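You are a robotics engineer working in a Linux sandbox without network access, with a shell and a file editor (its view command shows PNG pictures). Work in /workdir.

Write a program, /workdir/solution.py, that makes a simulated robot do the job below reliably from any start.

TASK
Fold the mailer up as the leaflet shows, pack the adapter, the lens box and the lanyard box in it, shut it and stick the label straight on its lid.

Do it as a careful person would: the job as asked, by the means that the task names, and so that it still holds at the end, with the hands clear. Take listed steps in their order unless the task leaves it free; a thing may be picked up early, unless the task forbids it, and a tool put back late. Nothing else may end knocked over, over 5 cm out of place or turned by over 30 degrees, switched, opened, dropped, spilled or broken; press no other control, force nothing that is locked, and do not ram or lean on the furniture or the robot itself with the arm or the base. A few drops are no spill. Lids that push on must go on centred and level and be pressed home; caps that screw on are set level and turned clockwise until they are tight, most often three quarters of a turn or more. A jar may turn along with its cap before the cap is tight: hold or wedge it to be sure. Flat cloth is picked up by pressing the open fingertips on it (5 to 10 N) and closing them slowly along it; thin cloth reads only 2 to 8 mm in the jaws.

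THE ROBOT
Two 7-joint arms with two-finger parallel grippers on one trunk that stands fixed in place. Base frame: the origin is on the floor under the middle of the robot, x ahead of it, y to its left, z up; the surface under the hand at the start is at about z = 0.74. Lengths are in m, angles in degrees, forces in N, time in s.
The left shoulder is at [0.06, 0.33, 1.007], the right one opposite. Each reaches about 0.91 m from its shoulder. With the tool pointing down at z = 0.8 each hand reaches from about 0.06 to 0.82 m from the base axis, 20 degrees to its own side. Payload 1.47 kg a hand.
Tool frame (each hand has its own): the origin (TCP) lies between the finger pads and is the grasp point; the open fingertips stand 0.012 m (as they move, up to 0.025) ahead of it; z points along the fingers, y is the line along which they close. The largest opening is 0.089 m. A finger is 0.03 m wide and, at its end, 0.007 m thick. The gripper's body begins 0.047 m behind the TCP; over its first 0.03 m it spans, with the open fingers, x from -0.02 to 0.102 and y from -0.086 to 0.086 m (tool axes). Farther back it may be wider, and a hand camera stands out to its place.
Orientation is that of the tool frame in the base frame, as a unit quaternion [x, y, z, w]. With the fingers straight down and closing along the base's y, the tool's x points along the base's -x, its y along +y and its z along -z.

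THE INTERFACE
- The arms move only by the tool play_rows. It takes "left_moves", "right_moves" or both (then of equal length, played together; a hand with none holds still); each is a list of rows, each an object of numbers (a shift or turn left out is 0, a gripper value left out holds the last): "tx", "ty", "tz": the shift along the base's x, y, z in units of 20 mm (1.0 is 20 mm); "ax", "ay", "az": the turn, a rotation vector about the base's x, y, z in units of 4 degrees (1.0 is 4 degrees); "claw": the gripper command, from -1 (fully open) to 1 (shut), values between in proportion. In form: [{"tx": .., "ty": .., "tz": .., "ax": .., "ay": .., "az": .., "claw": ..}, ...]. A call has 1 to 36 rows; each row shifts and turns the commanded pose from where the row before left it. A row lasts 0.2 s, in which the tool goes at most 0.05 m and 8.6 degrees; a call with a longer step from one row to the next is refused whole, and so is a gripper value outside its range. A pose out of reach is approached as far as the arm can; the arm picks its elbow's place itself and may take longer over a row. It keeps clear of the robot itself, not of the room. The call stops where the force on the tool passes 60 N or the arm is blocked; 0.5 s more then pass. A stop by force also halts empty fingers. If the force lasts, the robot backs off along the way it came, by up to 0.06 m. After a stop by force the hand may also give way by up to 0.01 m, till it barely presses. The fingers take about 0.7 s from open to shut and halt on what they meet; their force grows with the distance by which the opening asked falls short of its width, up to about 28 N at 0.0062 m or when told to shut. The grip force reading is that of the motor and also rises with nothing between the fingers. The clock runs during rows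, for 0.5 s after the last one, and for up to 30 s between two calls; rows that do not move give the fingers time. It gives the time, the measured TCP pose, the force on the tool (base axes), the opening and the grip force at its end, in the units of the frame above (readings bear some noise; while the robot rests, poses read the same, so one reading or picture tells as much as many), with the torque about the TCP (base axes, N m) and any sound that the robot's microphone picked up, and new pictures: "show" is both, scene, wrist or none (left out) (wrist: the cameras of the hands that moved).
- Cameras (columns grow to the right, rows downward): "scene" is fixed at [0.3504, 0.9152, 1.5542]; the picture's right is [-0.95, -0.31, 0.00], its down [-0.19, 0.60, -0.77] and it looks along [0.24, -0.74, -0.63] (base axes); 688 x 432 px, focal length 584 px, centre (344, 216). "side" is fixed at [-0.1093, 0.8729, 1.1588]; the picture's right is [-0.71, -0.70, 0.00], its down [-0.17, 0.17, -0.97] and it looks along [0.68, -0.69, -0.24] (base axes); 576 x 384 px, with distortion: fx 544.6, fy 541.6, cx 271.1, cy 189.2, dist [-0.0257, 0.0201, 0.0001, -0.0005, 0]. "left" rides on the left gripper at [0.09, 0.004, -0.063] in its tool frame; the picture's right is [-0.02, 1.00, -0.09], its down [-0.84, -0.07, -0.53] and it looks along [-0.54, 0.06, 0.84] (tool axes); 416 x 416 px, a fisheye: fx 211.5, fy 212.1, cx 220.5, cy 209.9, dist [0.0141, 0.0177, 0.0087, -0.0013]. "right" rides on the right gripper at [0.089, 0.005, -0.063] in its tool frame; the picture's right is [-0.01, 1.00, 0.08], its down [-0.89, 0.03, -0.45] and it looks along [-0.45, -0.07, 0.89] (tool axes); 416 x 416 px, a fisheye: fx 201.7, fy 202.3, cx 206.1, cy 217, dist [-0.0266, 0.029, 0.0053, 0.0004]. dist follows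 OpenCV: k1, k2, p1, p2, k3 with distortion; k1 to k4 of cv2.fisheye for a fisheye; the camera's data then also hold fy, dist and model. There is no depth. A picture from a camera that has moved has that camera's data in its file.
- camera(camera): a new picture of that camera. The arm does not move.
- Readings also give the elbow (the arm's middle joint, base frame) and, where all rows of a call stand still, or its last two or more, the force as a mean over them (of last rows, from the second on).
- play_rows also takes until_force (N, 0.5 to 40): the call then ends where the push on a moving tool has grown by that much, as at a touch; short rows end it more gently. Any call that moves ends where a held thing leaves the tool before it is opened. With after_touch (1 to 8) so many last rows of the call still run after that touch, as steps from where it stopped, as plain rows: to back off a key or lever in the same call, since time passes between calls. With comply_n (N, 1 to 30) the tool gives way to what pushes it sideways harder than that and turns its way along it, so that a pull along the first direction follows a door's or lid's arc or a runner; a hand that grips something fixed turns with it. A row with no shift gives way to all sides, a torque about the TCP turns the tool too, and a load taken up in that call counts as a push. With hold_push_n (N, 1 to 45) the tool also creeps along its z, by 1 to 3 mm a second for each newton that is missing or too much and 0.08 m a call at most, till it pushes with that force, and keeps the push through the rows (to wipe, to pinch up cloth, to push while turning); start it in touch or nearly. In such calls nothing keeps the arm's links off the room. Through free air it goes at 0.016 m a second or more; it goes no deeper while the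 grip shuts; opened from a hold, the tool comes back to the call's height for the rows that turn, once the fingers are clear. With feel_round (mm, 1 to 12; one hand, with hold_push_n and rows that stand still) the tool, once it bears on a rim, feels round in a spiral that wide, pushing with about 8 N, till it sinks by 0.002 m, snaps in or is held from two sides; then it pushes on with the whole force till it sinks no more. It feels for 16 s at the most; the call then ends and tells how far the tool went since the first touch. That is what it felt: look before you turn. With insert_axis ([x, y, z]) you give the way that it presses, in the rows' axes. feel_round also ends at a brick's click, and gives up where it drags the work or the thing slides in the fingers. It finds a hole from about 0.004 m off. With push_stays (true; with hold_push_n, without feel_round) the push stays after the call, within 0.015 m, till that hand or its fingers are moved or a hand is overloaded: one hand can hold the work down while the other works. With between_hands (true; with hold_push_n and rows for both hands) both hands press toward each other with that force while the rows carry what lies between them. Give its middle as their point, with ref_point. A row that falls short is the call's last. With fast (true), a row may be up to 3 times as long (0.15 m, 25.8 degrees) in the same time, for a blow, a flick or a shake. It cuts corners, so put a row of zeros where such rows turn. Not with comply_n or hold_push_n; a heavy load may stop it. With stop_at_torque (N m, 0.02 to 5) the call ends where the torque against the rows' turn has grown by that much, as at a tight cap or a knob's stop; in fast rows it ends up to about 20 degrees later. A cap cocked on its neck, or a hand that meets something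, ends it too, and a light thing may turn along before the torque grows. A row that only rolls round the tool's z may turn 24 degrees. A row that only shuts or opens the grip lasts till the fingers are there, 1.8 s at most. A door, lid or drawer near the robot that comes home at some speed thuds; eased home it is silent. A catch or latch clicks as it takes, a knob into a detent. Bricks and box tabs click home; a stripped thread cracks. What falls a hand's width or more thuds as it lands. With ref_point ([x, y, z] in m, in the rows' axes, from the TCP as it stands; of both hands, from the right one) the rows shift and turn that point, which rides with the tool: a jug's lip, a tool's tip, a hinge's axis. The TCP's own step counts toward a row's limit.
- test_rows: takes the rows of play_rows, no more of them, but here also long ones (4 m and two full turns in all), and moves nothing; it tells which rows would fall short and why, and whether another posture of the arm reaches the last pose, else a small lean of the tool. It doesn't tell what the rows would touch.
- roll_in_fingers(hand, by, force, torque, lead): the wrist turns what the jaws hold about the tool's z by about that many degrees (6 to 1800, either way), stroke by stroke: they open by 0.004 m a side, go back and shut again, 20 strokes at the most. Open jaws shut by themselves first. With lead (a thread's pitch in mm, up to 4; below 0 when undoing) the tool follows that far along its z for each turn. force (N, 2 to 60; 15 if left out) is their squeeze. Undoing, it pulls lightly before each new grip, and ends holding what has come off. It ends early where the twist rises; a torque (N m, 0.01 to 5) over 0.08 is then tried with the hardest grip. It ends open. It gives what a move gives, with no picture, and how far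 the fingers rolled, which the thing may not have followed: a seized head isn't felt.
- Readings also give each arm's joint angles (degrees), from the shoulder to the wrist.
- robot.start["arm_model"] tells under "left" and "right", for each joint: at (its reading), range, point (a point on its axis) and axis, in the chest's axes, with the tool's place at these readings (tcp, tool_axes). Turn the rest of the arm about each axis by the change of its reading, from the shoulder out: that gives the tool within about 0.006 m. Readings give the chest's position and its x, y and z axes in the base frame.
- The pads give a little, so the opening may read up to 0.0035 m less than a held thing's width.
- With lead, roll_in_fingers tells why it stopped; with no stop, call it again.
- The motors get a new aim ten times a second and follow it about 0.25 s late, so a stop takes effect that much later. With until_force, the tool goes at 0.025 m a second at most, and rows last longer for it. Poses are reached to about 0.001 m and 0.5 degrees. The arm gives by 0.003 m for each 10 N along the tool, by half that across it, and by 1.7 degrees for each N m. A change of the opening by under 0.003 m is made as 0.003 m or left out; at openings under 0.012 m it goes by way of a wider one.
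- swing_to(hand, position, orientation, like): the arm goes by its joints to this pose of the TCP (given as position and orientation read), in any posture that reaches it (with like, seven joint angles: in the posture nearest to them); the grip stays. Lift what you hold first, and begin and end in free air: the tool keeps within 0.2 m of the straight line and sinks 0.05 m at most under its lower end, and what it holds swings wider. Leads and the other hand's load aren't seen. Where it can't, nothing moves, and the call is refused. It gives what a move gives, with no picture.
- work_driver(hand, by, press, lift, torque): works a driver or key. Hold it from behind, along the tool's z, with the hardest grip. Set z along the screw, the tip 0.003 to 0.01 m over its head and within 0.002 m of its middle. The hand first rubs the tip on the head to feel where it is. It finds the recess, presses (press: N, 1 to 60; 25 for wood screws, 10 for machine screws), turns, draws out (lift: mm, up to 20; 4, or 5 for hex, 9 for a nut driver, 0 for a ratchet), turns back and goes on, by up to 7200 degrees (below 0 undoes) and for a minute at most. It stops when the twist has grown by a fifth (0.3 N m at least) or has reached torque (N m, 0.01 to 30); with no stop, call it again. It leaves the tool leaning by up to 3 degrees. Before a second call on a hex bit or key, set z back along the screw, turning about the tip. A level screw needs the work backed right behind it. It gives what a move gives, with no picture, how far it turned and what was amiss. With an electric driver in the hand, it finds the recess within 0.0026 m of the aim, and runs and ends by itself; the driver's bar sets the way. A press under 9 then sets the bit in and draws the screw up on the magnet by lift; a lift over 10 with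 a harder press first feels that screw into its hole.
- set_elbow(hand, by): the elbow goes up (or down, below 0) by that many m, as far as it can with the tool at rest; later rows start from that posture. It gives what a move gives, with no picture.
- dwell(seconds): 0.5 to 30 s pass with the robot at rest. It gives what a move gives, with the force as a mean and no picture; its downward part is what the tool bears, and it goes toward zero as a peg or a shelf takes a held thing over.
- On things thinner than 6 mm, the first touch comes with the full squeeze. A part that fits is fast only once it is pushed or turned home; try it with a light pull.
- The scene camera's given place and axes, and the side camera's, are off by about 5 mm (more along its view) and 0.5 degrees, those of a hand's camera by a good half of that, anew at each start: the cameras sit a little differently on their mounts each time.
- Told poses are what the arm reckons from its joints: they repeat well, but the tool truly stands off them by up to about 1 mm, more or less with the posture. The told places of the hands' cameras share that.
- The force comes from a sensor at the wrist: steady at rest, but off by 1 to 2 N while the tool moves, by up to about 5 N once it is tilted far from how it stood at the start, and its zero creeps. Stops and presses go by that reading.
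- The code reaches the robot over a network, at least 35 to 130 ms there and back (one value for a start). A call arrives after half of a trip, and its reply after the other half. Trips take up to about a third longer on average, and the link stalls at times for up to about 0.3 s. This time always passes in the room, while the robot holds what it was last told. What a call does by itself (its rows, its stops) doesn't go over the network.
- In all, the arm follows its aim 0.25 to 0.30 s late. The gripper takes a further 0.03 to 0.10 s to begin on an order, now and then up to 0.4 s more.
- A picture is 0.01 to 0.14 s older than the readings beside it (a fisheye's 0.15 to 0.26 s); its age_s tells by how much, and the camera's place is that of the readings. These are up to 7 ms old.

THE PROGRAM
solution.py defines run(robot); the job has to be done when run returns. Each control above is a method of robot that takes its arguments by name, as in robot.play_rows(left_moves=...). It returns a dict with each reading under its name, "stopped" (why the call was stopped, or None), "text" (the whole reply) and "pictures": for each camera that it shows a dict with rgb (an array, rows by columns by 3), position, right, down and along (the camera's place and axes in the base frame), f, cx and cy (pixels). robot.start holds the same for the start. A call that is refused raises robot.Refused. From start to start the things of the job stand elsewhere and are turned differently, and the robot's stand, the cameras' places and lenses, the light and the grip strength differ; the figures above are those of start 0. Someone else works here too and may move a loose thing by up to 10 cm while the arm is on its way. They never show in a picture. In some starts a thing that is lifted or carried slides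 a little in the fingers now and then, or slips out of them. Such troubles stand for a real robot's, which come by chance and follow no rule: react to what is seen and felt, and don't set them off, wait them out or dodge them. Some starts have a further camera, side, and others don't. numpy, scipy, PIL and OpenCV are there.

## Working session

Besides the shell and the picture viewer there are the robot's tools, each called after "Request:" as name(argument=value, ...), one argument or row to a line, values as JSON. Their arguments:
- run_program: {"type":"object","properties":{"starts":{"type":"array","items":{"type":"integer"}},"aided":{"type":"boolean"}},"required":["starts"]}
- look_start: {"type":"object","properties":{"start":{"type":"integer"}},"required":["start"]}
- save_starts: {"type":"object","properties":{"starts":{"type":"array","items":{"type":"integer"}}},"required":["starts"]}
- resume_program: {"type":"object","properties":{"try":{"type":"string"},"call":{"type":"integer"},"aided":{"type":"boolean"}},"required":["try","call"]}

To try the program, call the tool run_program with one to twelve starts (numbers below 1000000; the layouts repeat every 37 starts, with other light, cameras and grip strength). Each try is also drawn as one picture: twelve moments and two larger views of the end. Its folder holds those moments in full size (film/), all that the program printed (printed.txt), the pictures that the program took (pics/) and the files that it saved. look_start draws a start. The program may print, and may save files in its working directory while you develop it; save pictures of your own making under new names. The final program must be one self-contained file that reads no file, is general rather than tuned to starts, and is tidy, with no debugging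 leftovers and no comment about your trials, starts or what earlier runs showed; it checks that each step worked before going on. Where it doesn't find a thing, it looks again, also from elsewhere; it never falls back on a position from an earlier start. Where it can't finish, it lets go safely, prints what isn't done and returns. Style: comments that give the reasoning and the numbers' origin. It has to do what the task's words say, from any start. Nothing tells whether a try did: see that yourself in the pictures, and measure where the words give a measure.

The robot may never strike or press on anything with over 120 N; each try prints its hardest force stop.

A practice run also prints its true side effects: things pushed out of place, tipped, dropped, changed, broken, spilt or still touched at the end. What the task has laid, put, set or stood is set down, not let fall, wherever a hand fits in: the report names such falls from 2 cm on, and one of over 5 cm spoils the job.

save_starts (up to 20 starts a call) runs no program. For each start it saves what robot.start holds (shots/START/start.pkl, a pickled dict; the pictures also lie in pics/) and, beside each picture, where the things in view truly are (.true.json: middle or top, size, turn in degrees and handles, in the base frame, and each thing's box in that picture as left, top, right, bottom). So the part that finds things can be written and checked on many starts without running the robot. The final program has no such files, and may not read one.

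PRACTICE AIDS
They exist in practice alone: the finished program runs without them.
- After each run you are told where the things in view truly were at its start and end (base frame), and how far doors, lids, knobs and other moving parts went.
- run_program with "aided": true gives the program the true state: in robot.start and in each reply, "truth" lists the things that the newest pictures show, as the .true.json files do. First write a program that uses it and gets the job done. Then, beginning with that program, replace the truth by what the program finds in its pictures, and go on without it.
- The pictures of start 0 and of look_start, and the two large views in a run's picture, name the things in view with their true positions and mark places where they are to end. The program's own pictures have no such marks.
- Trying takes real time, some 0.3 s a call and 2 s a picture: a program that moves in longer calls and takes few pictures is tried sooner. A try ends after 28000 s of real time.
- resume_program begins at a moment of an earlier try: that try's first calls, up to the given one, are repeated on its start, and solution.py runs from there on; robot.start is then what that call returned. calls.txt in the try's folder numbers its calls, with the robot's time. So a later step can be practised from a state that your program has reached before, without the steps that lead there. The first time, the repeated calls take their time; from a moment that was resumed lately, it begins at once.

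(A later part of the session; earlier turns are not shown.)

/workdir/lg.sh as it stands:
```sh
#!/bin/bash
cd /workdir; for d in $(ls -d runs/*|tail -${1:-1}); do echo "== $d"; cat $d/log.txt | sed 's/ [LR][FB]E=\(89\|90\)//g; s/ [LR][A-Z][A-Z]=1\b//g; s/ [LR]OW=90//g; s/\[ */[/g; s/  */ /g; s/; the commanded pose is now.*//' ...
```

```bash
cd /workdir && ./lg.sh | grep -v ' under '
```

```text
== runs/027_start0
4 115.0 45 L [-100 -6 91] w56 [-1.6 -0.2 1.3] R [62 52 121] w3 [1.4 -0.7 8.9] M[0.5, -0.035, 0.741] y-92.0 t0 LIW=13 LWT=30 lid=6 RBE=-9
6 117.0 130 L [-79 -5 35] w46 [0.3 -0.2 2.4] R [62 52 121] w3 [1.1 -0.8 8.9] M[0.5, -0.035, 0.741] y-92.0 t0 B=85 F=85 LIW=42 LWT=96 lid=5
8 119.3 in L [-91 -4 27] w10 [-1.1 0.1 3.8] R [62 52 121] w3 [1.4 -0.6 8.8] M[0.5, -0.035, 0.741] y-92.0 t0 B=85 F=85 LIW=106 LWT=74 lid=5
10 120.9 seat L [-91 -4 27] w10 [-6. -6. 19.1] R [62 52 121] w3 [1.2 -0.2 8. ] M[0.5, -0.035, 0.741] y-92.0 t0 B=85 F=85 LIW=103 LWT=77 lid=5
12 123.1 up L [-87 -7 74] w0 [-0.5 0.1 0. ] R [63 51 121] w3 [0.5 -0.8 9.1] M[0.501, -0.034, 0.741] y-92.0 t0 LIW=101 LWT=78 lid=5 RBE=-9
 [13] play_rows: ['heard: click']
14 126.8 home L [-87 -7 61] w0 [-0.3 -0.2 18.7] R [63 50 121] w3 [1.5 -1.9 9. ] M[0.501, -0.034, 0.741] y-92.0 t0 F=88 LIW=84 LWT=95 lid=4
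16 128.2 off L [-109 -7 119] w0 [-0.1 -0.2 0.2] R [63 51 121] w3 [1.3 -1.2 9.3] M[0.501, -0.034, 0.743] y-92.0 t2 LIW=84 LWT=95 lid=5 RBE=-9
18 131.4 look L [-189 -1 109] w0 [-0.3 -0.2 0.1] R [63 51 121] w3 [0.5 -1.1 8.8] M[0.501, -0.034, 0.743] y-92.0 t2 B=88 LWT=95 lid=5 RBE=-9 RFE=-20
28 155.2 front ear L [-44 -48 25] w3 [0.6 -0.6 6.5] R [73 -24 27] w0 [0.9 0.7 -0.4] M[0.501, -0.034, 0.741] y-92.0 t0 F=89 LIW=84 LWT=95 RBE=-9 RFE=151
31 164.9 back ear L [-45 -47 25] w3 [-0.4 0.3 6.6] R [73 25 26] w0 [1. -1.2 -0.6] M[0.502, -0.034, 0.741] y-91.0 t0 F=89 LIW=84 LWT=95 RBE=153 RFE=86
33 166.7 ears L [-44 -47 25] w3 [1.5 -0.1 6. ] R [191 0 111] w0 [0.5 -0.4 0.1] M[0.501, -0.034, 0.741] y-92.0 t0 B=90 F=89 LIW=84 LWT=95
37 174.2 90 L [-44 -48 25] w3 [-0.4 -0.4 8.2] R [101 -10 94] w0 [0.9 -0.5 -0.5] M[0.501, -0.034, 0.741] y-92.0 t0 F=89 LIW=84 LWT=95 RIW=5 ROW=89 RWT=5
42 181.6 45 L [-44 -48 24] w3 [0.3 0. 6.2] R [102 -5 93] w56 [1.6 -0.3 0.3] M[0.501, -0.034, 0.741] y-92.0 t0 F=89 LIW=84 LWT=95 RIW=13 RWT=27
44 183.7 130 L [-45 -47 24] w3 [-0.9 -1.2 7.1] R [81 -4 37] w46 [-1. -0.7 2.4] M[0.5, -0.034, 0.741] y-92.0 t0 F=89 LIW=84 LWT=95 RIW=38 RWT=99
46 185.9 in L [-45 -47 24] w3 [1.1 -0.7 7. ] R [90 -5 28] w10 [-3.1 0.1 -0.3] M[0.5, -0.035, 0.741] y-92.0 t0 F=89 LIW=85 LWT=94 RIW=109 RWT=71
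 [47] play_rows: ['heard: click']
48 187.6 seat L [-45 -47 24] w3 [1.1 0. 6.1] R [90 -5 26] w10 [1.9 -6. 16. ] M[0.5, -0.035, 0.741] y-92.0 t0 F=89 LIW=85 LWT=94 RIW=101 RWT=80
50 190.0 up L [-44 -47 24] w3 [1.2 -0.1 6.1] R [90 -5 75] w0 [0. -0.4 0.1] M[0.5, -0.034, 0.741] y-92.0 t0 F=89 LIW=85 LWT=94 RIW=100 RWT=80
52 193.7 home L [-44 -47 24] w3 [0.4 -0.1 6.3] R [89 -5 62] w0 [-0.8 -0.1 16.9] M[0.5, -0.034, 0.741] y-92.0 t0 F=89 LIW=85 LWT=94 RIW=84 RWT=95
54 195.3 off L [-44 -47 24] w3 [0.6 -0.1 5.3] R [111 -5 120] w0 [-0.3 -0.5 0.3] M[0.5, -0.034, 0.741] y-92.0 t0 B=90 F=89 LIW=85 LWT=94 RWT=95
56 198.3 look L [-45 -47 24] w3 [1.3 0. 4.7] R [191 0 110] w0 [-0.1 -0.4 0. ] M[0.5, -0.035, 0.742] y-92.0 t0 B=90 F=89 LIW=85 LWT=94
61 205.0 behind L [-29 -47 38] w3 [0.9 -0.1 5.1] R [121 100 80] w46 [0.4 -0.3 -0.1] M[0.501, -0.034, 0.741] y-92.0 t0 B=90 F=89 LIW=85 LWT=94
63 206.7 30 L [-28 -48 38] w3 [-1.1 -2.4 8.1] R [119 51 80] w46 [0.4 1.4 0.3] M[0.5, -0.034, 0.743] y-93.0 t3 F=91 LIW=85 LWT=94 RIW=84 RLW=23 RWT=95
65 207.7 60 L [-28 -48 38] w3 [-1.4 -3.4 8.7] R [114 39 80] w46 [0.9 1.7 -0.7] M[0.5, -0.034, 0.744] y-93.0 t3 F=91 LIW=85 LWT=94 RIW=84 RLW=40 RWT=95
67 208.8 90 L [-29 -48 38] w3 [-0.7 -1.6 6.7] R [99 37 90] w46 [2.4 0.5 -1.3] M[0.501, -0.034, 0.744] y-92.0 t3 F=91 LIW=85 LWT=94 RIW=84 RLW=68 RWT=95
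69 209.8 120 L [-28 -48 38] w3 [-1.2 -0.6 6.8] R [78 40 101] w40 [2.3 -0.4 -1.2] M[0.502, -0.033, 0.744] y-92.0 t3 F=91 LIW=85 LWT=94 RIW=84 RLW=114 RWT=95
71 211.1 swept L [-28 -48 38] w3 [-1. -0.2 7.4] R [51 41 107] w16 [1.7 -0.6 0. ] M[0.502, -0.033, 0.742] y-92.0 t1 F=90 LIW=85 LWT=94 lid=-2 RIW=84 RLW=158 RWT=95
73 214.9 held L [-28 -47 38] w3 [-0.3 0.1 5.5] R [51 42 106] w16 [0.5 -1.1 -0.5] M[0.501, -0.033, 0.742] y-92.0 t1 F=90 LIW=85 LWT=94 lid=-2 RIW=84 RLW=158 RWT=95
75 216.9 wing L [-28 -48 37] w3 [-1.3 -0.6 5.7] R [192 31 111] w45 [0.1 -0.4 -0.3] M[0.501, -0.033, 0.742] y-92.0 t1 B=89 F=90 LIW=85 LWT=94 lid=-2 RWT=95
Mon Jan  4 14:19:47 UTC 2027
```

```bash
cd /workdir && ls . src dev runs && cat mk.sh lg.sh
```

```text
.:
dev
lg.sh
mk.sh
pics
runs
shots
solution.py
src
start0
tmp

dev:
aid.py
armstart.py
dbg.py
e1.py
e2.py
e3.py
geo.py
geom.py
lib0.py
mont.py
summ.py
t.py
top.py
util.py
x1.py
x2.py
x3.py
x4.py
x5.py
x6.py
x7.py
x8.py
x9.py
xh.py

runs:
003_start0
004_start0
005_start0
006_start0
007_start0
008_start0
009_start0
010_start0
011_start0
013_start0
014_start0
015_start0
016_start0
017_start0
018_start0
019_start0
020_start0
021_start0
022_start0
023_start0
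024_start0
025_start0
026_start0
027_start0

src:
a_head.py
b_arm.py
c_model.py
f_job.py
#!/bin/bash
# usage: mk.sh dev/xN.py ...
cd /workdir; cat src/*.py dev/armstart.py dev/dbg.py "$@" > solution.py && python -c "exec(open('/workdir/solution.py').read())"
#!/bin/bash
cd /workdir; for d in $(ls -d runs/*|tail -${1:-1}); do echo "== $d"; cat $d/log.txt | sed 's/ [LR][FB]E=\(89\|90\)//g; s/ [LR][A-Z][A-Z]=1\b//g; s/ [LR]OW=90//g; s/\[ */[/g; s/  */ /g; s/; the commanded pose is now.*//' | cut -c1-250; done; date
```

```bash
cd /workdir && cat src/a_head.py src/b_arm.py src/c_model.py
```

```text
import re
from collections import namedtuple
from functools import partial

import cv2
import numpy as np
from scipy.optimize import least_squares
from scipy.spatial.transform import Rotation

HANDS = ("left", "right")
HAND = {-1: "left", 1: "right"}  # the hand that serves each side of the mailer
UP = np.array([0.0, 0.0, 1.0])


class Trouble(Exception):
    """A step did not work; the text says which."""


# ---------------------------------------------------------------- geometry

def vec(*values):
    return np.array(values, float)


def unit(v):
    v = np.asarray(v, float)
    return v / np.linalg.norm(v, axis=-1, keepdims=True)


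def sin(degrees):
    return np.sin(np.radians(degrees))


def cos(degrees):
    return np.cos(np.radians(degrees))


def heading(x, y):
    return np.degrees(np.arctan2(y, x))


def wrap(degrees, period=360):
    return (degrees + period / 2) % period - period / 2


def turn(axis, degrees):
    """Rotation matrix about a unit axis."""
    return cv2.Rodrigues(np.asarray(axis, float) * np.radians(degrees))[0]


def turn_between(first, second):
    """Rotation vector, in degrees, that takes one orientation to the other."""
    return Rotation.from_matrix(second @ first.T).as_rotvec(degrees=True)


def from_rotvec(degrees):
    return cv2.Rodrigues(np.radians(np.asarray(degrees, float)))[0]


def aim(camera, lean_u=0.0, lean_v=0.0):
    """Tool orientation: fingers down and the hand's camera toward the heading
    `camera`, then the wrist leaned over toward +u and +v by so many degrees."""
    upright = turn(UP, camera) @ np.diag([1.0, -1.0, -1.0])
    return from_rotvec([-lean_v, lean_u, 0]) @ upright


class Frame:
    """A level frame (u, v, z) with its origin on the table. With side = -1 it
    is mirrored in u, so that one description of a move serves both hands."""

    def __init__(self, origin, yaw, side=1):
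        self.origin, self.yaw, self.side = np.array(origin, float), float(yaw), side
        self.axes = turn(UP, yaw) @ np.diag([side, 1.0, 1.0])

    def mirrored(self, side):
        return Frame(self.origin, self.yaw, side)

    def point(self, local):
        return self.origin + np.asarray(local, float) @ self.axes.T

    def local(self, point):
        return (np.asarray(point, float) - self.origin) @ self.axes

    def orient(self, tool):
        return self.axes @ tool @ np.diag([1.0, self.side, 1.0])


# ---------------------------------------------------------------- the arms

OPEN = 88.8  # the jaws' largest opening
FINGER = vec(15, 6.5)  # half a fingertip's width, and its thickness
# N m per radian at each joint, from pressing the hands on a table and
# comparing the commanded with the measured pose.
JOINT_STIFFNESS = vec(900, 1250, 900, 850, 850, 700, 700)
TOOL_GIVE = vec(0.15, 0.15, 0.3)  # mm per N along the tool's axes (data sheet)

# A commanded TCP pose, the jaws' opening and the least number of rows to it.
Way = namedtuple("Way", "position tool opening rows", defaults=(None, None, None, 1))
PAUSE = Way(rows=2)  # two still rows make the force reading a mean


def finger_length(opening):
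    """How far the fingertips stand ahead of the TCP: 12 mm when open; they
    swing on 55 mm links that then stand 35.5 mm out and 42 mm ahead."""
    return 12.0 - 42.0 + np.sqrt(55.0**2 - (35.5 - (OPEN - opening) / 2) ** 2)


class Arm:
    """Kinematics of one arm, from the model that the robot gives."""

    def __init__(self, start, hand):
        model = start["arm_model"][hand]
        chest = np.array(start["chest position"])
        self.zero = np.array(model["at"])
        self.limits = np.array(model["range"])
        self.points = 1000 * (np.array(model["point"]) + chest)
        self.axes = unit(model["axis"])
        self.tcp = 1000 * (np.array(model["tcp"]) + chest)
        self.tool = Rotation.from_matrix(np.array(model["tool_axes"]).T).as_matrix()
        self.shoulder = self.points[0]

    def forward(self, joints):
        """TCP, tool orientation, and a point on and the axis of each joint."""
        rotation, shift, points, axes = np.eye(3), np.zeros(3), [], []
        for point, axis, angle in zip(self.points, self.axes, joints - self.zero):
            points.append(rotation @ point + shift)
            axes.append(rotation @ axis)
            step = turn(axis, angle)
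            shift = shift + rotation @ (point - step @ point)
            rotation = rotation @ step
        return rotation @ self.tcp + shift, rotation @ self.tool, np.array(points), np.array(axes)

    def solve(self, position, tool, joints, tidy=False):
        """Joint angles for a pose, near the given ones, and the miss in mm.
        With `tidy`, the spare freedom keeps the elbow up and the last joint
        off its stops."""
        joints = np.array(joints, float)
        for count in range(45):
            tcp, now, points, axes = self.forward(joints)
            error = np.r_[position - tcp, 300 * np.radians(turn_between(now, tool))]
            tidying = tidy and count < 25
            if np.linalg.norm(error) < 0.1 and not tidying:
                break
            jacobian = np.vstack([np.cross(axes, tcp - points).T, 300 * axes.T])
            inverse = jacobian.T @ np.linalg.inv(jacobian @ jacobian.T + 100 * np.eye(6))
            step = np.degrees(inverse @ error)
            if tidying:
                wish = np.zeros(7)
                wish[2] = -0.3 * joints[2]
                wish[6] = np.clip(joints[6], -150, 150) - joints[6]
                step += wish - inverse @ jacobian @ wish
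            joints += step * min(1.0, 20 / (np.abs(step).max() + 1e-9))
            joints[:6] = np.clip(joints[:6], self.limits[:6, 0] + 3, self.limits[:6, 1] - 3)
            # The elbow is stretched at about 23 degrees; keep some bend.
            joints[3] = max(joints[3], 35.0)
        return joints, np.linalg.norm(error)

    def posture(self, position, tool):
        """The elbow-up joint angles for a pose, and the miss in mm."""
        wrist = position - 250 * tool[:, 2] - self.shoulder
        seed = vec(heading(*wrist[:2]) * self.axes[0, 2], 20, 0, 95, 0, 65, 0)
        now = self.forward(seed)
        seed[6] = turn_between(now[1], tool) @ now[3][6]
        joints, _ = self.solve(position, tool, seed)
        joints[6] = wrap(joints[6])
        return self.solve(position, tool, joints, tidy=True)

    def give(self, joints, force):
        """How far the TCP yields to a force on the tool."""
        tcp, tool, points, axes = self.forward(joints)
        jacobian = np.cross(axes, tcp - points).T
        in_joints = jacobian @ (jacobian.T @ force / JOINT_STIFFNESS) / 1000
        return in_joints + tool @ (tool.T @ force * TOOL_GIVE)


class Hands:
    """Moves the hands through waypoints. Rows are steps from the commanded
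    pose, which differs from the measured one under load, so it is tracked."""

    def __init__(self, robot):
        self.robot, self.reply = robot, robot.start
        self.arms = {hand: Arm(robot.start, hand) for hand in HANDS}
        self.command = {hand: Way(self.position(hand), self.tool(hand), self.opening(hand))
                        for hand in HANDS}

    def position(self, hand):
        return 1000 * np.array(self.reply[hand + "_position"])

    def tool(self, hand):
        return Rotation.from_quat(self.reply[hand + "_orientation"]).as_matrix()

    def opening(self, hand):
        return 1000 * self.reply[hand + "_gripper_width"]

    def force(self, hand):
        return np.array(self.reply[hand + "_ft_force"])

    def joints(self, hand):
        return np.array(self.reply[hand + "_joint angles"])

    def fingertips(self, hand):
        return self.position(hand) + self.tool(hand)[:, 2] * finger_length(self.opening(hand))

    def way(self, hand, frame, tip, tool, opening=0.0, pad=None, corner=None, push=None, rows=1):
        """The waypoint that puts the middle between the fingertips at `tip`.
        With `pad`, a direction, it is the pad's end of the finger on that side,
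        and with `corner` the fingertips' foremost corner in that direction.
        With `push`, the aim lies as far beyond as makes that force."""
        offset = vec(0, 0, finger_length(opening))
        if pad is not None:
            offset[1] = np.sign(pad @ tool[:, 1]) * opening / 2
        if corner is not None:
            offset[:2] = np.clip(10 * (corner @ tool[:, :2]), -1, 1) * (FINGER + (0, opening / 2))
        tool = frame.orient(tool)
        position = frame.point(tip) - tool @ (offset * (1, frame.side, 1))
        if push is not None:
            joints, _ = self.arms[hand].solve(position, tool, self.joints(hand))
            position = position + self.arms[hand].give(joints, frame.axes @ push)
        return Way(position, tool, opening, rows)

    def _steps(self, hand, ways, stride):
        """One waypoint a row; a row may turn 8.6 degrees at the most."""
        last, steps = self.command[hand], []
        for way in ways:
            way = Way(*(old if new is None else new for old, new in zip(last, way)))
            shift, rotvec = way.position - last.position, turn_between(last.tool, way.tool)
            rows = int(np.ceil(max(way.rows, np.linalg.norm(shift) / stride,
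                                   np.linalg.norm(rotvec) / 8.4) - 1e-6))
            for part in np.arange(1, rows + 1) / rows:
                steps.append(Way(last.position + part * shift, from_rotvec(part * rotvec) @ last.tool,
                                 last.opening + part * (way.opening - last.opening)))
            last = way
        return steps

    @staticmethod
    def _row(last, way):
        values = np.r_[(way.position - last.position) / 20, turn_between(last.tool, way.tool) / 4]
        row = dict(zip(("tx", "ty", "tz", "ax", "ay", "az"), values.tolist()))
        if abs(way.opening - last.opening) > 1e-6:
            row["claw"] = float(np.clip(1 - 2 * way.opening / OPEN, -1, 1))
        return row

    def move(self, paths, stride=40.0, carrying=False, **options):
        """Plays {hand: waypoints}. Returns why it was stopped, or None.

        The robot stops when something leaves its fingers. A flap that they
        only brush counts too, so the move goes on unless `carrying`."""
        steps = {hand: self._steps(hand, ways, stride) for hand, ways in paths.items()}
        while any(steps.values()):
            count = min(36, max(map(len, steps.values())))  # a call takes 36 rows
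            parts = {hand: [self.command[hand]] + steps.get(hand, [])[:count] for hand in HANDS}
            parts = {hand: part + part[-1:] * (count + 1 - len(part)) for hand, part in parts.items()}
            rows = {hand + "_moves": [self._row(*pair) for pair in zip(parts[hand], parts[hand][1:])]
                    for hand in steps}
            self.reply = self.robot.play_rows(**rows, **options)
            stopped = self.reply["stopped"]
            if not stopped:
                self.command = {hand: part[-1] for hand, part in parts.items()}
                steps = {hand: own[count:] for hand, own in steps.items()}
                continue
            told = re.search(r"in row (\d+)", stopped)
            row = int(told.group(1)) if told else count
            for hand, part in parts.items():
                self._after_stop(hand, stopped, part[row - 1], part[row])
            if carrying or "left the tool" not in stopped:
                return stopped
            steps = {hand: [parts[hand][row]] + steps.get(hand, [])[row:] for hand in HANDS}
            steps = {hand: self._steps(hand, ways, stride) for hand, ways in steps.items()}
        return None

    def _after_stop(self, hand, stopped, before, after):
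        """Follows what the robot says it has done with the commanded pose."""
        if "row's line" in stopped:
            along = after.position - before.position
            part = (self.position(hand) - before.position) @ along / (along @ along + 1e-9)
            self.command[hand] = after._replace(position=before.position + part * along)
        else:
            self.command[hand] = Way(self.position(hand), self.tool(hand), before.opening)

    def swing(self, hand, way):
        """Goes by the joints, through free air, to a pose in a tidy posture."""
        like, _ = self.arms[hand].posture(way.position, way.tool)
        self.reply = self.robot.swing_to(
            hand=hand, position=(way.position / 1000).tolist(),
            orientation=Rotation.from_matrix(way.tool).as_quat().tolist(), like=like.tolist())
        if self.reply["stopped"]:
            for each in HANDS:
                self._after_stop(each, self.reply["stopped"], self.command[each], None)
        else:
            self.command[hand] = way._replace(opening=self.command[hand].opening)


# ---------------------------------------------------------------- the mailer

CARD = 2.8       # thickness of the board
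HALF_U = 93.3    # from the middle of the base to the side walls' creases
HALF_V = 46.5    # from the middle of the base to the long walls' creases
WALL = 58.0      # height of a wall, crease to crease
LID = 90.0       # from the lid's hinge to the tuck flap's crease

Panel = namedtuple("Panel", "parent pivot axis outline")


def die_cut():
    """The blank's panels as measured on rectified pictures of it. u points to
    the right and v toward the lid; parents come before their children."""

    def whole(half):
        return half + [(-u, v) for u, v in reversed(half)]

    panels = {
        "base": (None, (0, 0), (1, 0), whole([(HALF_U, -HALF_V), (HALF_U, HALF_V)])),
        "front": ("base", (0, -HALF_V), (-1, 0),
                  whole([(4, -94), (9, -98), (11, -104.5), (90, -104.5), (90, -HALF_V)])),
        "back": ("base", (0, HALF_V), (1, 0), whole([(90, HALF_V), (90, 104.5)])),
        "lid": ("back", (0, 104.5), (1, 0), whole([(82.3, 104.5), (82.3, 194.5)])),
        "tuck": ("lid", (0, 194.5), (1, 0),
                 whole([(76.5, 194.5), (76.5, 227), (74.5, 236), (69, 242.5), (60, 245)])),
    }
    ear = [(90, 50), (128, 50), (132, 54), (132, 88), (106, 102.3), (90, 102.3)]
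    wing = [(82.3, 107.5), (95, 111), (108, 120), (120, 133), (131, 149), (131, 171), (82.3, 188)]
    for side, name in HAND.items():
        for part, parent, crease, outline in (
                ("front ear", "front", 90, [(u, -v) for u, v in ear]),
                ("back ear", "back", 90, ear),
                ("wing", "lid", 82.3, wing),
                ("outer", "base", HALF_U, [(HALF_U, -48), (151.3, -48), (151.3, 48), (HALF_U, 48)]),
                ("top", name + " outer", 151.3,
                 [(151.3, -43.7), (158.1, -43.7), (158.1, 43.7), (151.3, 43.7)]),
                ("inner", name + " top", 158.1,
                 [(158.1, -43.7), (214, -40.7), (214, 40.7), (158.1, 43.7)])):
            panels[f"{name} {part}"] = (parent, (side * crease, 0), (0, -side),
                                        [(side * u, v) for u, v in outline])
    return {name: Panel(parent, vec(*pivot, CARD / 2), vec(*axis, 0),
                        np.array([(u, v, CARD / 2) for u, v in outline]))
            for name, (parent, pivot, axis, outline) in panels.items()}


PANELS = die_cut()


def panel_poses(angles):
    """Rotation and shift of each panel when the creases stand at `angles`."""
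    poses = {None: (np.eye(3), np.zeros(3))}
    for name, panel in PANELS.items():
        rotation, shift = poses[panel.parent]
        fold = turn(panel.axis, angles.get(name, 0.0))
        poses[name] = (rotation @ fold, shift + rotation @ (panel.pivot - fold @ panel.pivot))
    return poses


def folded(angles, name, u, v, above=0.0):
    """Where the flat blank's point (u, v) of a panel is after folding; `above`
    counts from the board's middle toward the face that lay upward."""
    rotation, shift = panel_poses(angles)[name]
    return rotation @ vec(u, v, CARD / 2 + above) + shift
```

```bash
cd /workdir && cat src/f_job.py; cat dev/aid.py; cat dev/x7.py; cat dev/x9.py
```

```text
# ---------------------------------------------------------------- the job

DOWN = vec(0, 0, -1)
INWARD = vec(-1, 0, 0)


def arc(first, last, step=10):
    """Angles from just after `first` up to `last`."""
    return np.linspace(first, last, int(abs(last - first) / step) + 2)[1:]


def stay(seconds):
    return Way(rows=round(5 * seconds))


class Job:
    def __init__(self, robot):
        self.robot, self.hands = robot, Hands(robot)
        self.frame = None  # the mailer's
        self.angles = {}  # of its creases
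        self.packed = []

    def at(self, side, tip, tool, opening=0.0, **details):
        """A waypoint in the mailer's frame, with +u toward that hand's side."""
        return self.hands.way(HAND[side], self.frame.mirrored(side), tip, tool, opening, **details)

    def go(self, side, ways, other=None, **options):
        paths = {HAND[side]: ways, HAND[-side]: other}
        return self.hands.move({hand: own for hand, own in paths.items() if own}, **options)

    def on_face(self, side, angles, panel, u, v, tool, **details):
        """The shut fingertips against the outer face of a folded panel."""
        normal = panel_poses(angles)[panel][0] @ UP
        return self.at(side, folded(angles, panel, u, v, -CARD / 2), tool, corner=normal, **details)

    def pressing(self, side, u, v, force, lean=12, z=CARD):
        """Waypoints that set the shut fingertips down and hold the card there."""
        tool = aim(0, lean)
        return [self.at(side, (u, v, z + 14), tool, corner=DOWN),
                self.at(side, (u, v, z), tool, corner=DOWN, rows=2),
                self.at(side, (u, v, z), tool, corner=DOWN, push=force * DOWN, rows=3)]

    def rim_grip(self, side, opening=0.0, lift=0.0, roll=0.0, **details):
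        """The jaws astride the front wall; `roll` tips the mailer to this side."""
        u, z, lean = (30, 38, 2) if self.packed else (45, 25, 15)
        tip, tipping = vec(u, -HALF_V - 0.5, z + lift), turn((0, 1, 0), roll)
        pivot = vec(115, 0, 0)
        return self.at(side, pivot + tipping @ (tip - pivot), tipping @ aim(0, lean, -1), opening, **details)

    def gripping(self, side):
        return [self.rim_grip(side, 32, 55), self.rim_grip(side, 32, rows=3), self.rim_grip(side)]

    def releasing(self, side):
        return [self.rim_grip(side), self.rim_grip(side, 32), self.rim_grip(side, 32, 55)]

    def carry_blank(self, side, frames):
        hand, tool = HAND[side], aim(180)
        self.hands.swing(hand, self.at(side, (231, 0, 110), tool, OPEN))
        self.go(side, [self.at(side, (231, 0, 6), tool, OPEN, rows=4), PAUSE]); self.note('above', side)
        self.go(side, [self.at(side, (231, 0, -0.5), tool, OPEN), self.at(side, (205, 0, -0.5), tool, OPEN, rows=3),
                       Way(opening=76), PAUSE]); self.note('pinched', side)
        ways = [self.at(side, (205, 0, 3), tool, OPEN)._replace(opening=None)]
        for self.frame in frames:
            ways.append(self.at(side, (205, 0, 5), tool, OPEN)._replace(opening=None))
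        self.go(side, ways + [PAUSE], stride=20, carrying=True); self.note('carried', side)
        self.go(side, [Way(opening=OPEN), self.at(side, (222, 0, 15), tool, OPEN), self.at(side, (200, 0, 110), aim(180, 15), OPEN)])
        self.note('dropped', side)

    def fold_front(self, side):
        tool = aim(90, 0, -40)

        def under(angle):
            rim = folded({"front": angle}, "front", 35, -HALF_V - WALL, -CARD / 2)
            return self.at(side, rim + tool @ (-FINGER[0], 0, 14), tool)

        def against(angle, lean, radius, **details):
            return self.on_face(side, {"front": angle}, "front", 35, -HALF_V - radius,
                                aim(90, 0, -lean), **details)

        hold = self.pressing(-side, 45, 25, 35, 20)
        self.go(side, [self.at(side, (35, -140, 40), tool), self.at(side, (35, -135, -35), tool), under(-10)],
                [self.at(-side, (45, 25, 70), aim(0, 20))] + hold); self.note('under', side)
        self.go(side, [under(angle) for angle in arc(-10, 50)]
                + [against(angle, 40, 44) for angle in arc(55, 110, 14)]
                + [against(125, 32, 47), against(138, 25, 50),
                   against(142, 25, 50, push=vec(0, 9, -33), rows=3), stay(4)]); self.note('pressed', side)
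        self.go(side, [against(138, 25, 50, rows=2), against(110, 30, 50), against(80, 35, 50),
                       self.at(side, (60, -110, 70), tool)])
        self.go(-side, hold[1::-1] + [self.at(-side, (45, 0, 80), aim(0, 15))]); self.note('front', side)

    def fold_back(self, side):
        def crank(angle, radius=178, u=55, lean=(53, 0), **details):
            return self.on_face(side, {"back": angle}, "back", u, HALF_V + radius, aim(180, *lean), **details)

        tool = aim(180, 53)
        self.go(-side, self.gripping(-side) + [self.rim_grip(-side, roll=17, rows=5)],
                [self.at(side, (150, 225, 90), tool)]); self.note('rolled', side)
        self.go(side, [self.at(side, (125, 225, 18), tool), self.at(side, (58, 225, 18), tool, rows=3)]); self.note('under', side)
        hold = self.pressing(-side, 45, -20, 30)
        self.go(-side, [self.rim_grip(-side, rows=4)] + self.releasing(-side)[1:]); self.note('down', side)
        self.go(-side, [self.at(-side, (45, -15, 75), aim(0, 12), rows=3)] + hold); self.note('held', side)
        self.go(side, [crank(angle) for angle in arc(10, 95)] + [stay(2)]); self.note('95', side)
        self.go(side, [crank(angle) for angle in arc(95, 42, 14)]); self.note('42', side)
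        beside = self.pressing(-side, 185, 0, 30)
        self.go(-side, hold[1::-1] + beside)
        self.go(side, [crank(angle) for angle in arc(42, 92)]
                + [crank(110, 170, 50, (50, 18)), crank(125, 140, 45, (40, 25)),
                   crank(132, 100, 40, (30, 25)), crank(136, 50, 35, (20, 25)),
                   crank(142, 50, 35, (20, 25), push=vec(0, -9, -33), rows=3), stay(4)]); self.note('pressed', side)
        self.go(side, [crank(136, 50, 35, (20, 25), rows=2), crank(110, 52, 45, (35, 30)),
                       self.at(side, (70, 90, 70), aim(180, 45, 30)), self.at(side, (110, 150, 90), aim(180, 45, 15)),
                       self.at(side, (190, 110, 110), aim(180, 35)), self.at(side, (190, 0, 110), aim(180, 30))])
        self.go(-side, beside[1::-1] + [self.at(-side, (185, -30, 85), aim(0, 15))]); self.note('back', side)

    def fold_ears(self, side):
        give = 40 * cos(self.angles["back"])
        front, behind, back = aim(180, 35), aim(205, 50, -15), aim(165, 55, -15)

        def tips(tool, *places):
            return [self.at(side, (u, v, 26), tool) for u, v in places]

        self.go(side, [self.at(side, (130, -88, 80), front)] + tips(front, (122, -88)))
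        self.go(side, tips(front, (122, -35), (114, -21), (95, -16), (79, -18), (73, -25)) + [stay(2.4)], stride=18); self.note('front ear', side)
        self.go(side, tips(front, (125, -22)) + tips(behind, (160, 0), (160, 92), (124, 92)))
        self.go(side, tips(behind, (122, 35), (114, 22)) + tips(back, (95, 15), (79, 19 + give), (72, 26 + give)) + [stay(2.4)], stride=18); self.note('back ear', side)
        self.go(side, tips(back, (90, 22), (130, 22)) + [self.at(side, (190, 0, 110), aim(180, 30))]); self.note('ears', side)

    def lid_grip(self, side, u=70, v=HALF_V, opening=0.0, **details):
        return self.at(side, (u, v, 120 + (u - 70) / 4), aim(0, 55), opening, **details)

    def raise_side(self, side):
        def lifting(u, z, lean, **details):
            tool = aim(180, lean)
            return self.at(side, vec(u, -10, z) - FINGER[0] * tool[:, 0], tool, **details)

        self.go(side, [lifting(240, 100, 48), lifting(235, 38, 53, rows=4), lifting(190, 37, 53, rows=3)],
                [self.rim_grip(-side, roll=12, rows=4)]); self.note('under', side)
        self.go(side, [lifting(182, 44, 53, rows=4), lifting(148, 82, 50, rows=3), lifting(90, 102, 40, rows=3), stay(2)],
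                [self.rim_grip(-side, rows=4), self.rim_grip(-side, push=8 * DOWN)]); self.note('90', side)
        self.go(side, [lifting(160, 95, 35), lifting(200, 100, 25)])

    def roll_side(self, side):
        def astride(u, z, opening, lean=0, **details):
            return self.at(side, (u, -6, z), aim(-90, lean) @ turn((0, 1, 0), -8), opening, pad=INWARD, **details)

        self.go(side, [self.at(side, (215, -15, 100), aim(180)), astride(205, 66, 56)])
        self.go(side, [astride(175, 74, 56), astride(140, 95, 56), astride(107, 103, 56), astride(72, 92, 56)], stride=18); self.note('45', side)
        self.go(side, [astride(53, 66, 56, -4), astride(53, 50, 52, -9), astride(57, 30, 46, -14)], stride=12); self.note('130', side)
        self.go(side, [astride(69, 21, 34, -14), astride(79, 22, 19, -9), astride(87.5, 26, 6, -2), PAUSE], stride=5); self.note('in', side)
        self.go(side, [astride(87.5, 19, 6, -2, rows=3), PAUSE]); self.note('seat', side)
        self.go(side, [astride(76, 22, 30, rows=2), astride(76, 75, 30), astride(88, 75, 0, -8)]); self.note('up', side)
        self.go(side, [astride(88, 63, 0, -8, rows=2), astride(88, 62, 0, -8, push=18 * DOWN, rows=3), stay(2)]); self.note('home', side)
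        self.go(side, [astride(88, 72, 0, -8, rows=2), astride(110, 120, 0)]); self.note('off', side)
        self.go(side, [self.at(side, (190, -20, 120), aim(-120)), self.at(side, (190, 0, 110), aim(180, 30))]); self.note('look', side)

    def fold_wing(self, side):
        start, rest = folded(self.angles, "lid", 82.3, 140)[1], 50

        def jaws(u, v, z=80, lean=60, opening=45, **details):
            return self.at(side, (u, v, z), aim(180, lean), opening, pad=vec(0, -1, 0), **details)

        self.go(side, [jaws(185, rest, 100, 50), jaws(165, start + 32, 84), jaws(120, start + 32)]); self.note('behind', side)
        self.go(side, [jaws(120, 26)], stride=12); self.note('30', side)
        self.go(side, [jaws(113, 14)], stride=12); self.note('60', side)
        self.go(side, [jaws(98, rest - 34, 90, 65)], stride=12); self.note('90', side)
        self.go(side, [jaws(76, rest - 28, 101, 70, 40)], stride=12); self.note('120', side)
        self.go(side, [jaws(58, rest - 22, 106, 75, 28), jaws(50, rest - 14, 106, 75, 16)], stride=12); self.note('swept', side)
        self.go(side, [stay(3)]); self.note('held', side)
        self.go(side, [jaws(58, rest - 30, 106, 75, 40), jaws(90, rest - 32, 106, 70), jaws(190, rest - 40, 110, 50)], stride=25); self.note('wing', side)

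    def crease_tuck(self, side):
        def pinch(lid, tuck, opening=0.0, u=62, **details):
            angles = dict(self.angles, lid=lid, tuck=tuck)
            tool = panel_poses(angles)["tuck"][0] @ np.array([[0, 0, -1], [-1, 0, 0], [0, 1, 0]])
            return self.at(side, folded(angles, "tuck", u, 226), tool, opening, **details)

        lid, tuck = self.angles.get("lid", 0), self.angles.get("tuck", 0)
        self.hands.swing(HAND[side], self.at(side, (180, 40, 220), aim(0, 80)))
        self.go(side, [pinch(lid, tuck, 45, 130), pinch(lid, tuck, 45, rows=3), pinch(lid, tuck)]); self.note('pinched', side)
        self.angles["back"] = 90
        self.go(side, [pinch(angle / 6, angle) for angle in arc(0, 95, 8)]); self.note('tuck', side)
        self.go(side, [pinch(angle, 95) for angle in arc(16, 25, 8)] + [stay(2)]); self.note('tuck', side)
        self.go(side, [pinch(angle, 120 - angle) for angle in arc(25, 55, 5)] + [stay(2)]); self.note('lid', side)
        self.go(side, [pinch(32, 56, rows=4), pinch(32, 56, 55), pinch(32, 56, 55, 150)]); self.note('off', side)
class Aided(Job):
    guard=14
    def note(s,label,side=None):
        if side: SPY.camera(camera=HAND[side])
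        rep(label)
        F=SPY.frame()
        if s.guard and (np.linalg.norm(F.origin-s.frame.origin)>s.guard or abs(wrap(F.yaw-s.frame.yaw))>s.guard/2): raise SystemExit
    def locate(s,side):
        SPY.camera(camera=HAND[side]); s.frame=SPY.frame(); s.angles=SPY.angles()
def begin(robot):
    global SPY,H
    SPY=Spy(robot); J=Aided(SPY); H=J.hands
    for c in ('scene','left','right'):
        if 'mailer' in SPY.T: break
        SPY.camera(camera=c)
    if SPY.last['clock']>1: SPY.z0=740.0
    J.frame=SPY.frame(); return J
def swap(J,s):
    "s is to work, -s (which worked) to hold"
    J.go(s,J.releasing(s)+[J.at(s,(60,-70,120),aim(0,10)),J.at(s,(190,-70,120),aim(0,10))],[J.at(-s,(220,-40,130),aim(180,30))])
    H.swing(HAND[s],J.at(s,(190,0,110),aim(180,30))); H.swing(HAND[-s],J.at(-s,(190,-70,120),aim(0,15))); J.locate(s); hold(J,s)
def hold(J,s):
    J.go(-s,[J.at(-s,(60,-65,110),aim(0,10),32)]+J.gripping(-s)+[J.rim_grip(-s,push=7*DOWN)]); J.locate(s)
def let_go(J,s,opening,back):
    h=HAND[s]; t=H.tool(h); p=H.position(h)
    J.go(s,[Way(p,t,rows=2),Way(opening=opening),Way(p-back*t[:,2])])
def run(robot):
    J=begin(robot); F=J.frame; G=Frame([510,-25,F.origin[2]],-93.3)
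    J.carry_blank(1,[Frame(F.origin+(G.origin-F.origin)*t,F.yaw+(G.yaw-F.yaw)*t) for t in np.linspace(0,1,4)[1:]]); J.locate(1)
    H.swing('right',J.at(1,(90,25,120),aim(0,20))); H.swing('left',J.at(-1,(80,-100,120),aim(90,0,-40)))
    J.fold_front(-1); H.swing('left',J.at(-1,(190,60,130),aim(180,35))); J.locate(-1)
    J.fold_back(-1); J.locate(-1)
    for s in (-1,1):
        J.go(-s,J.gripping(-s)+[J.rim_grip(-s,push=6*DOWN)]); J.locate(s)
        J.fold_ears(s); J.roll_side(s)
        J.go(-s,J.releasing(-s)+[J.at(-s,(190,-40,120),aim(0,10))])
        if s<0:
            H.swing('right',J.at(1,(190,0,110),aim(180,30))); H.swing('left',J.at(-1,(150,-50,120),aim(0,15))); J.locate(1)
    J.note('end',1)
def run(robot):
    J=begin(robot); J.locate(-1)
    J.roll_side(-1)
    let_go(J,1,50,100); J.go(1,[J.at(1,(220,-20,140),aim(0,30))])
    H.swing('right',J.at(1,(190,0,110),aim(180,30))); H.swing('left',J.at(-1,(190,-70,120),aim(0,15))); J.locate(1); hold(J,1)
    assert SPY.angles()['left top']>80
    J.fold_ears(1); J.raise_side(1); J.locate(1); J.roll_side(1)
    J.go(-1,J.releasing(-1)); J.packed=[1]; hold(J,1)
    J.fold_wing(1)
```

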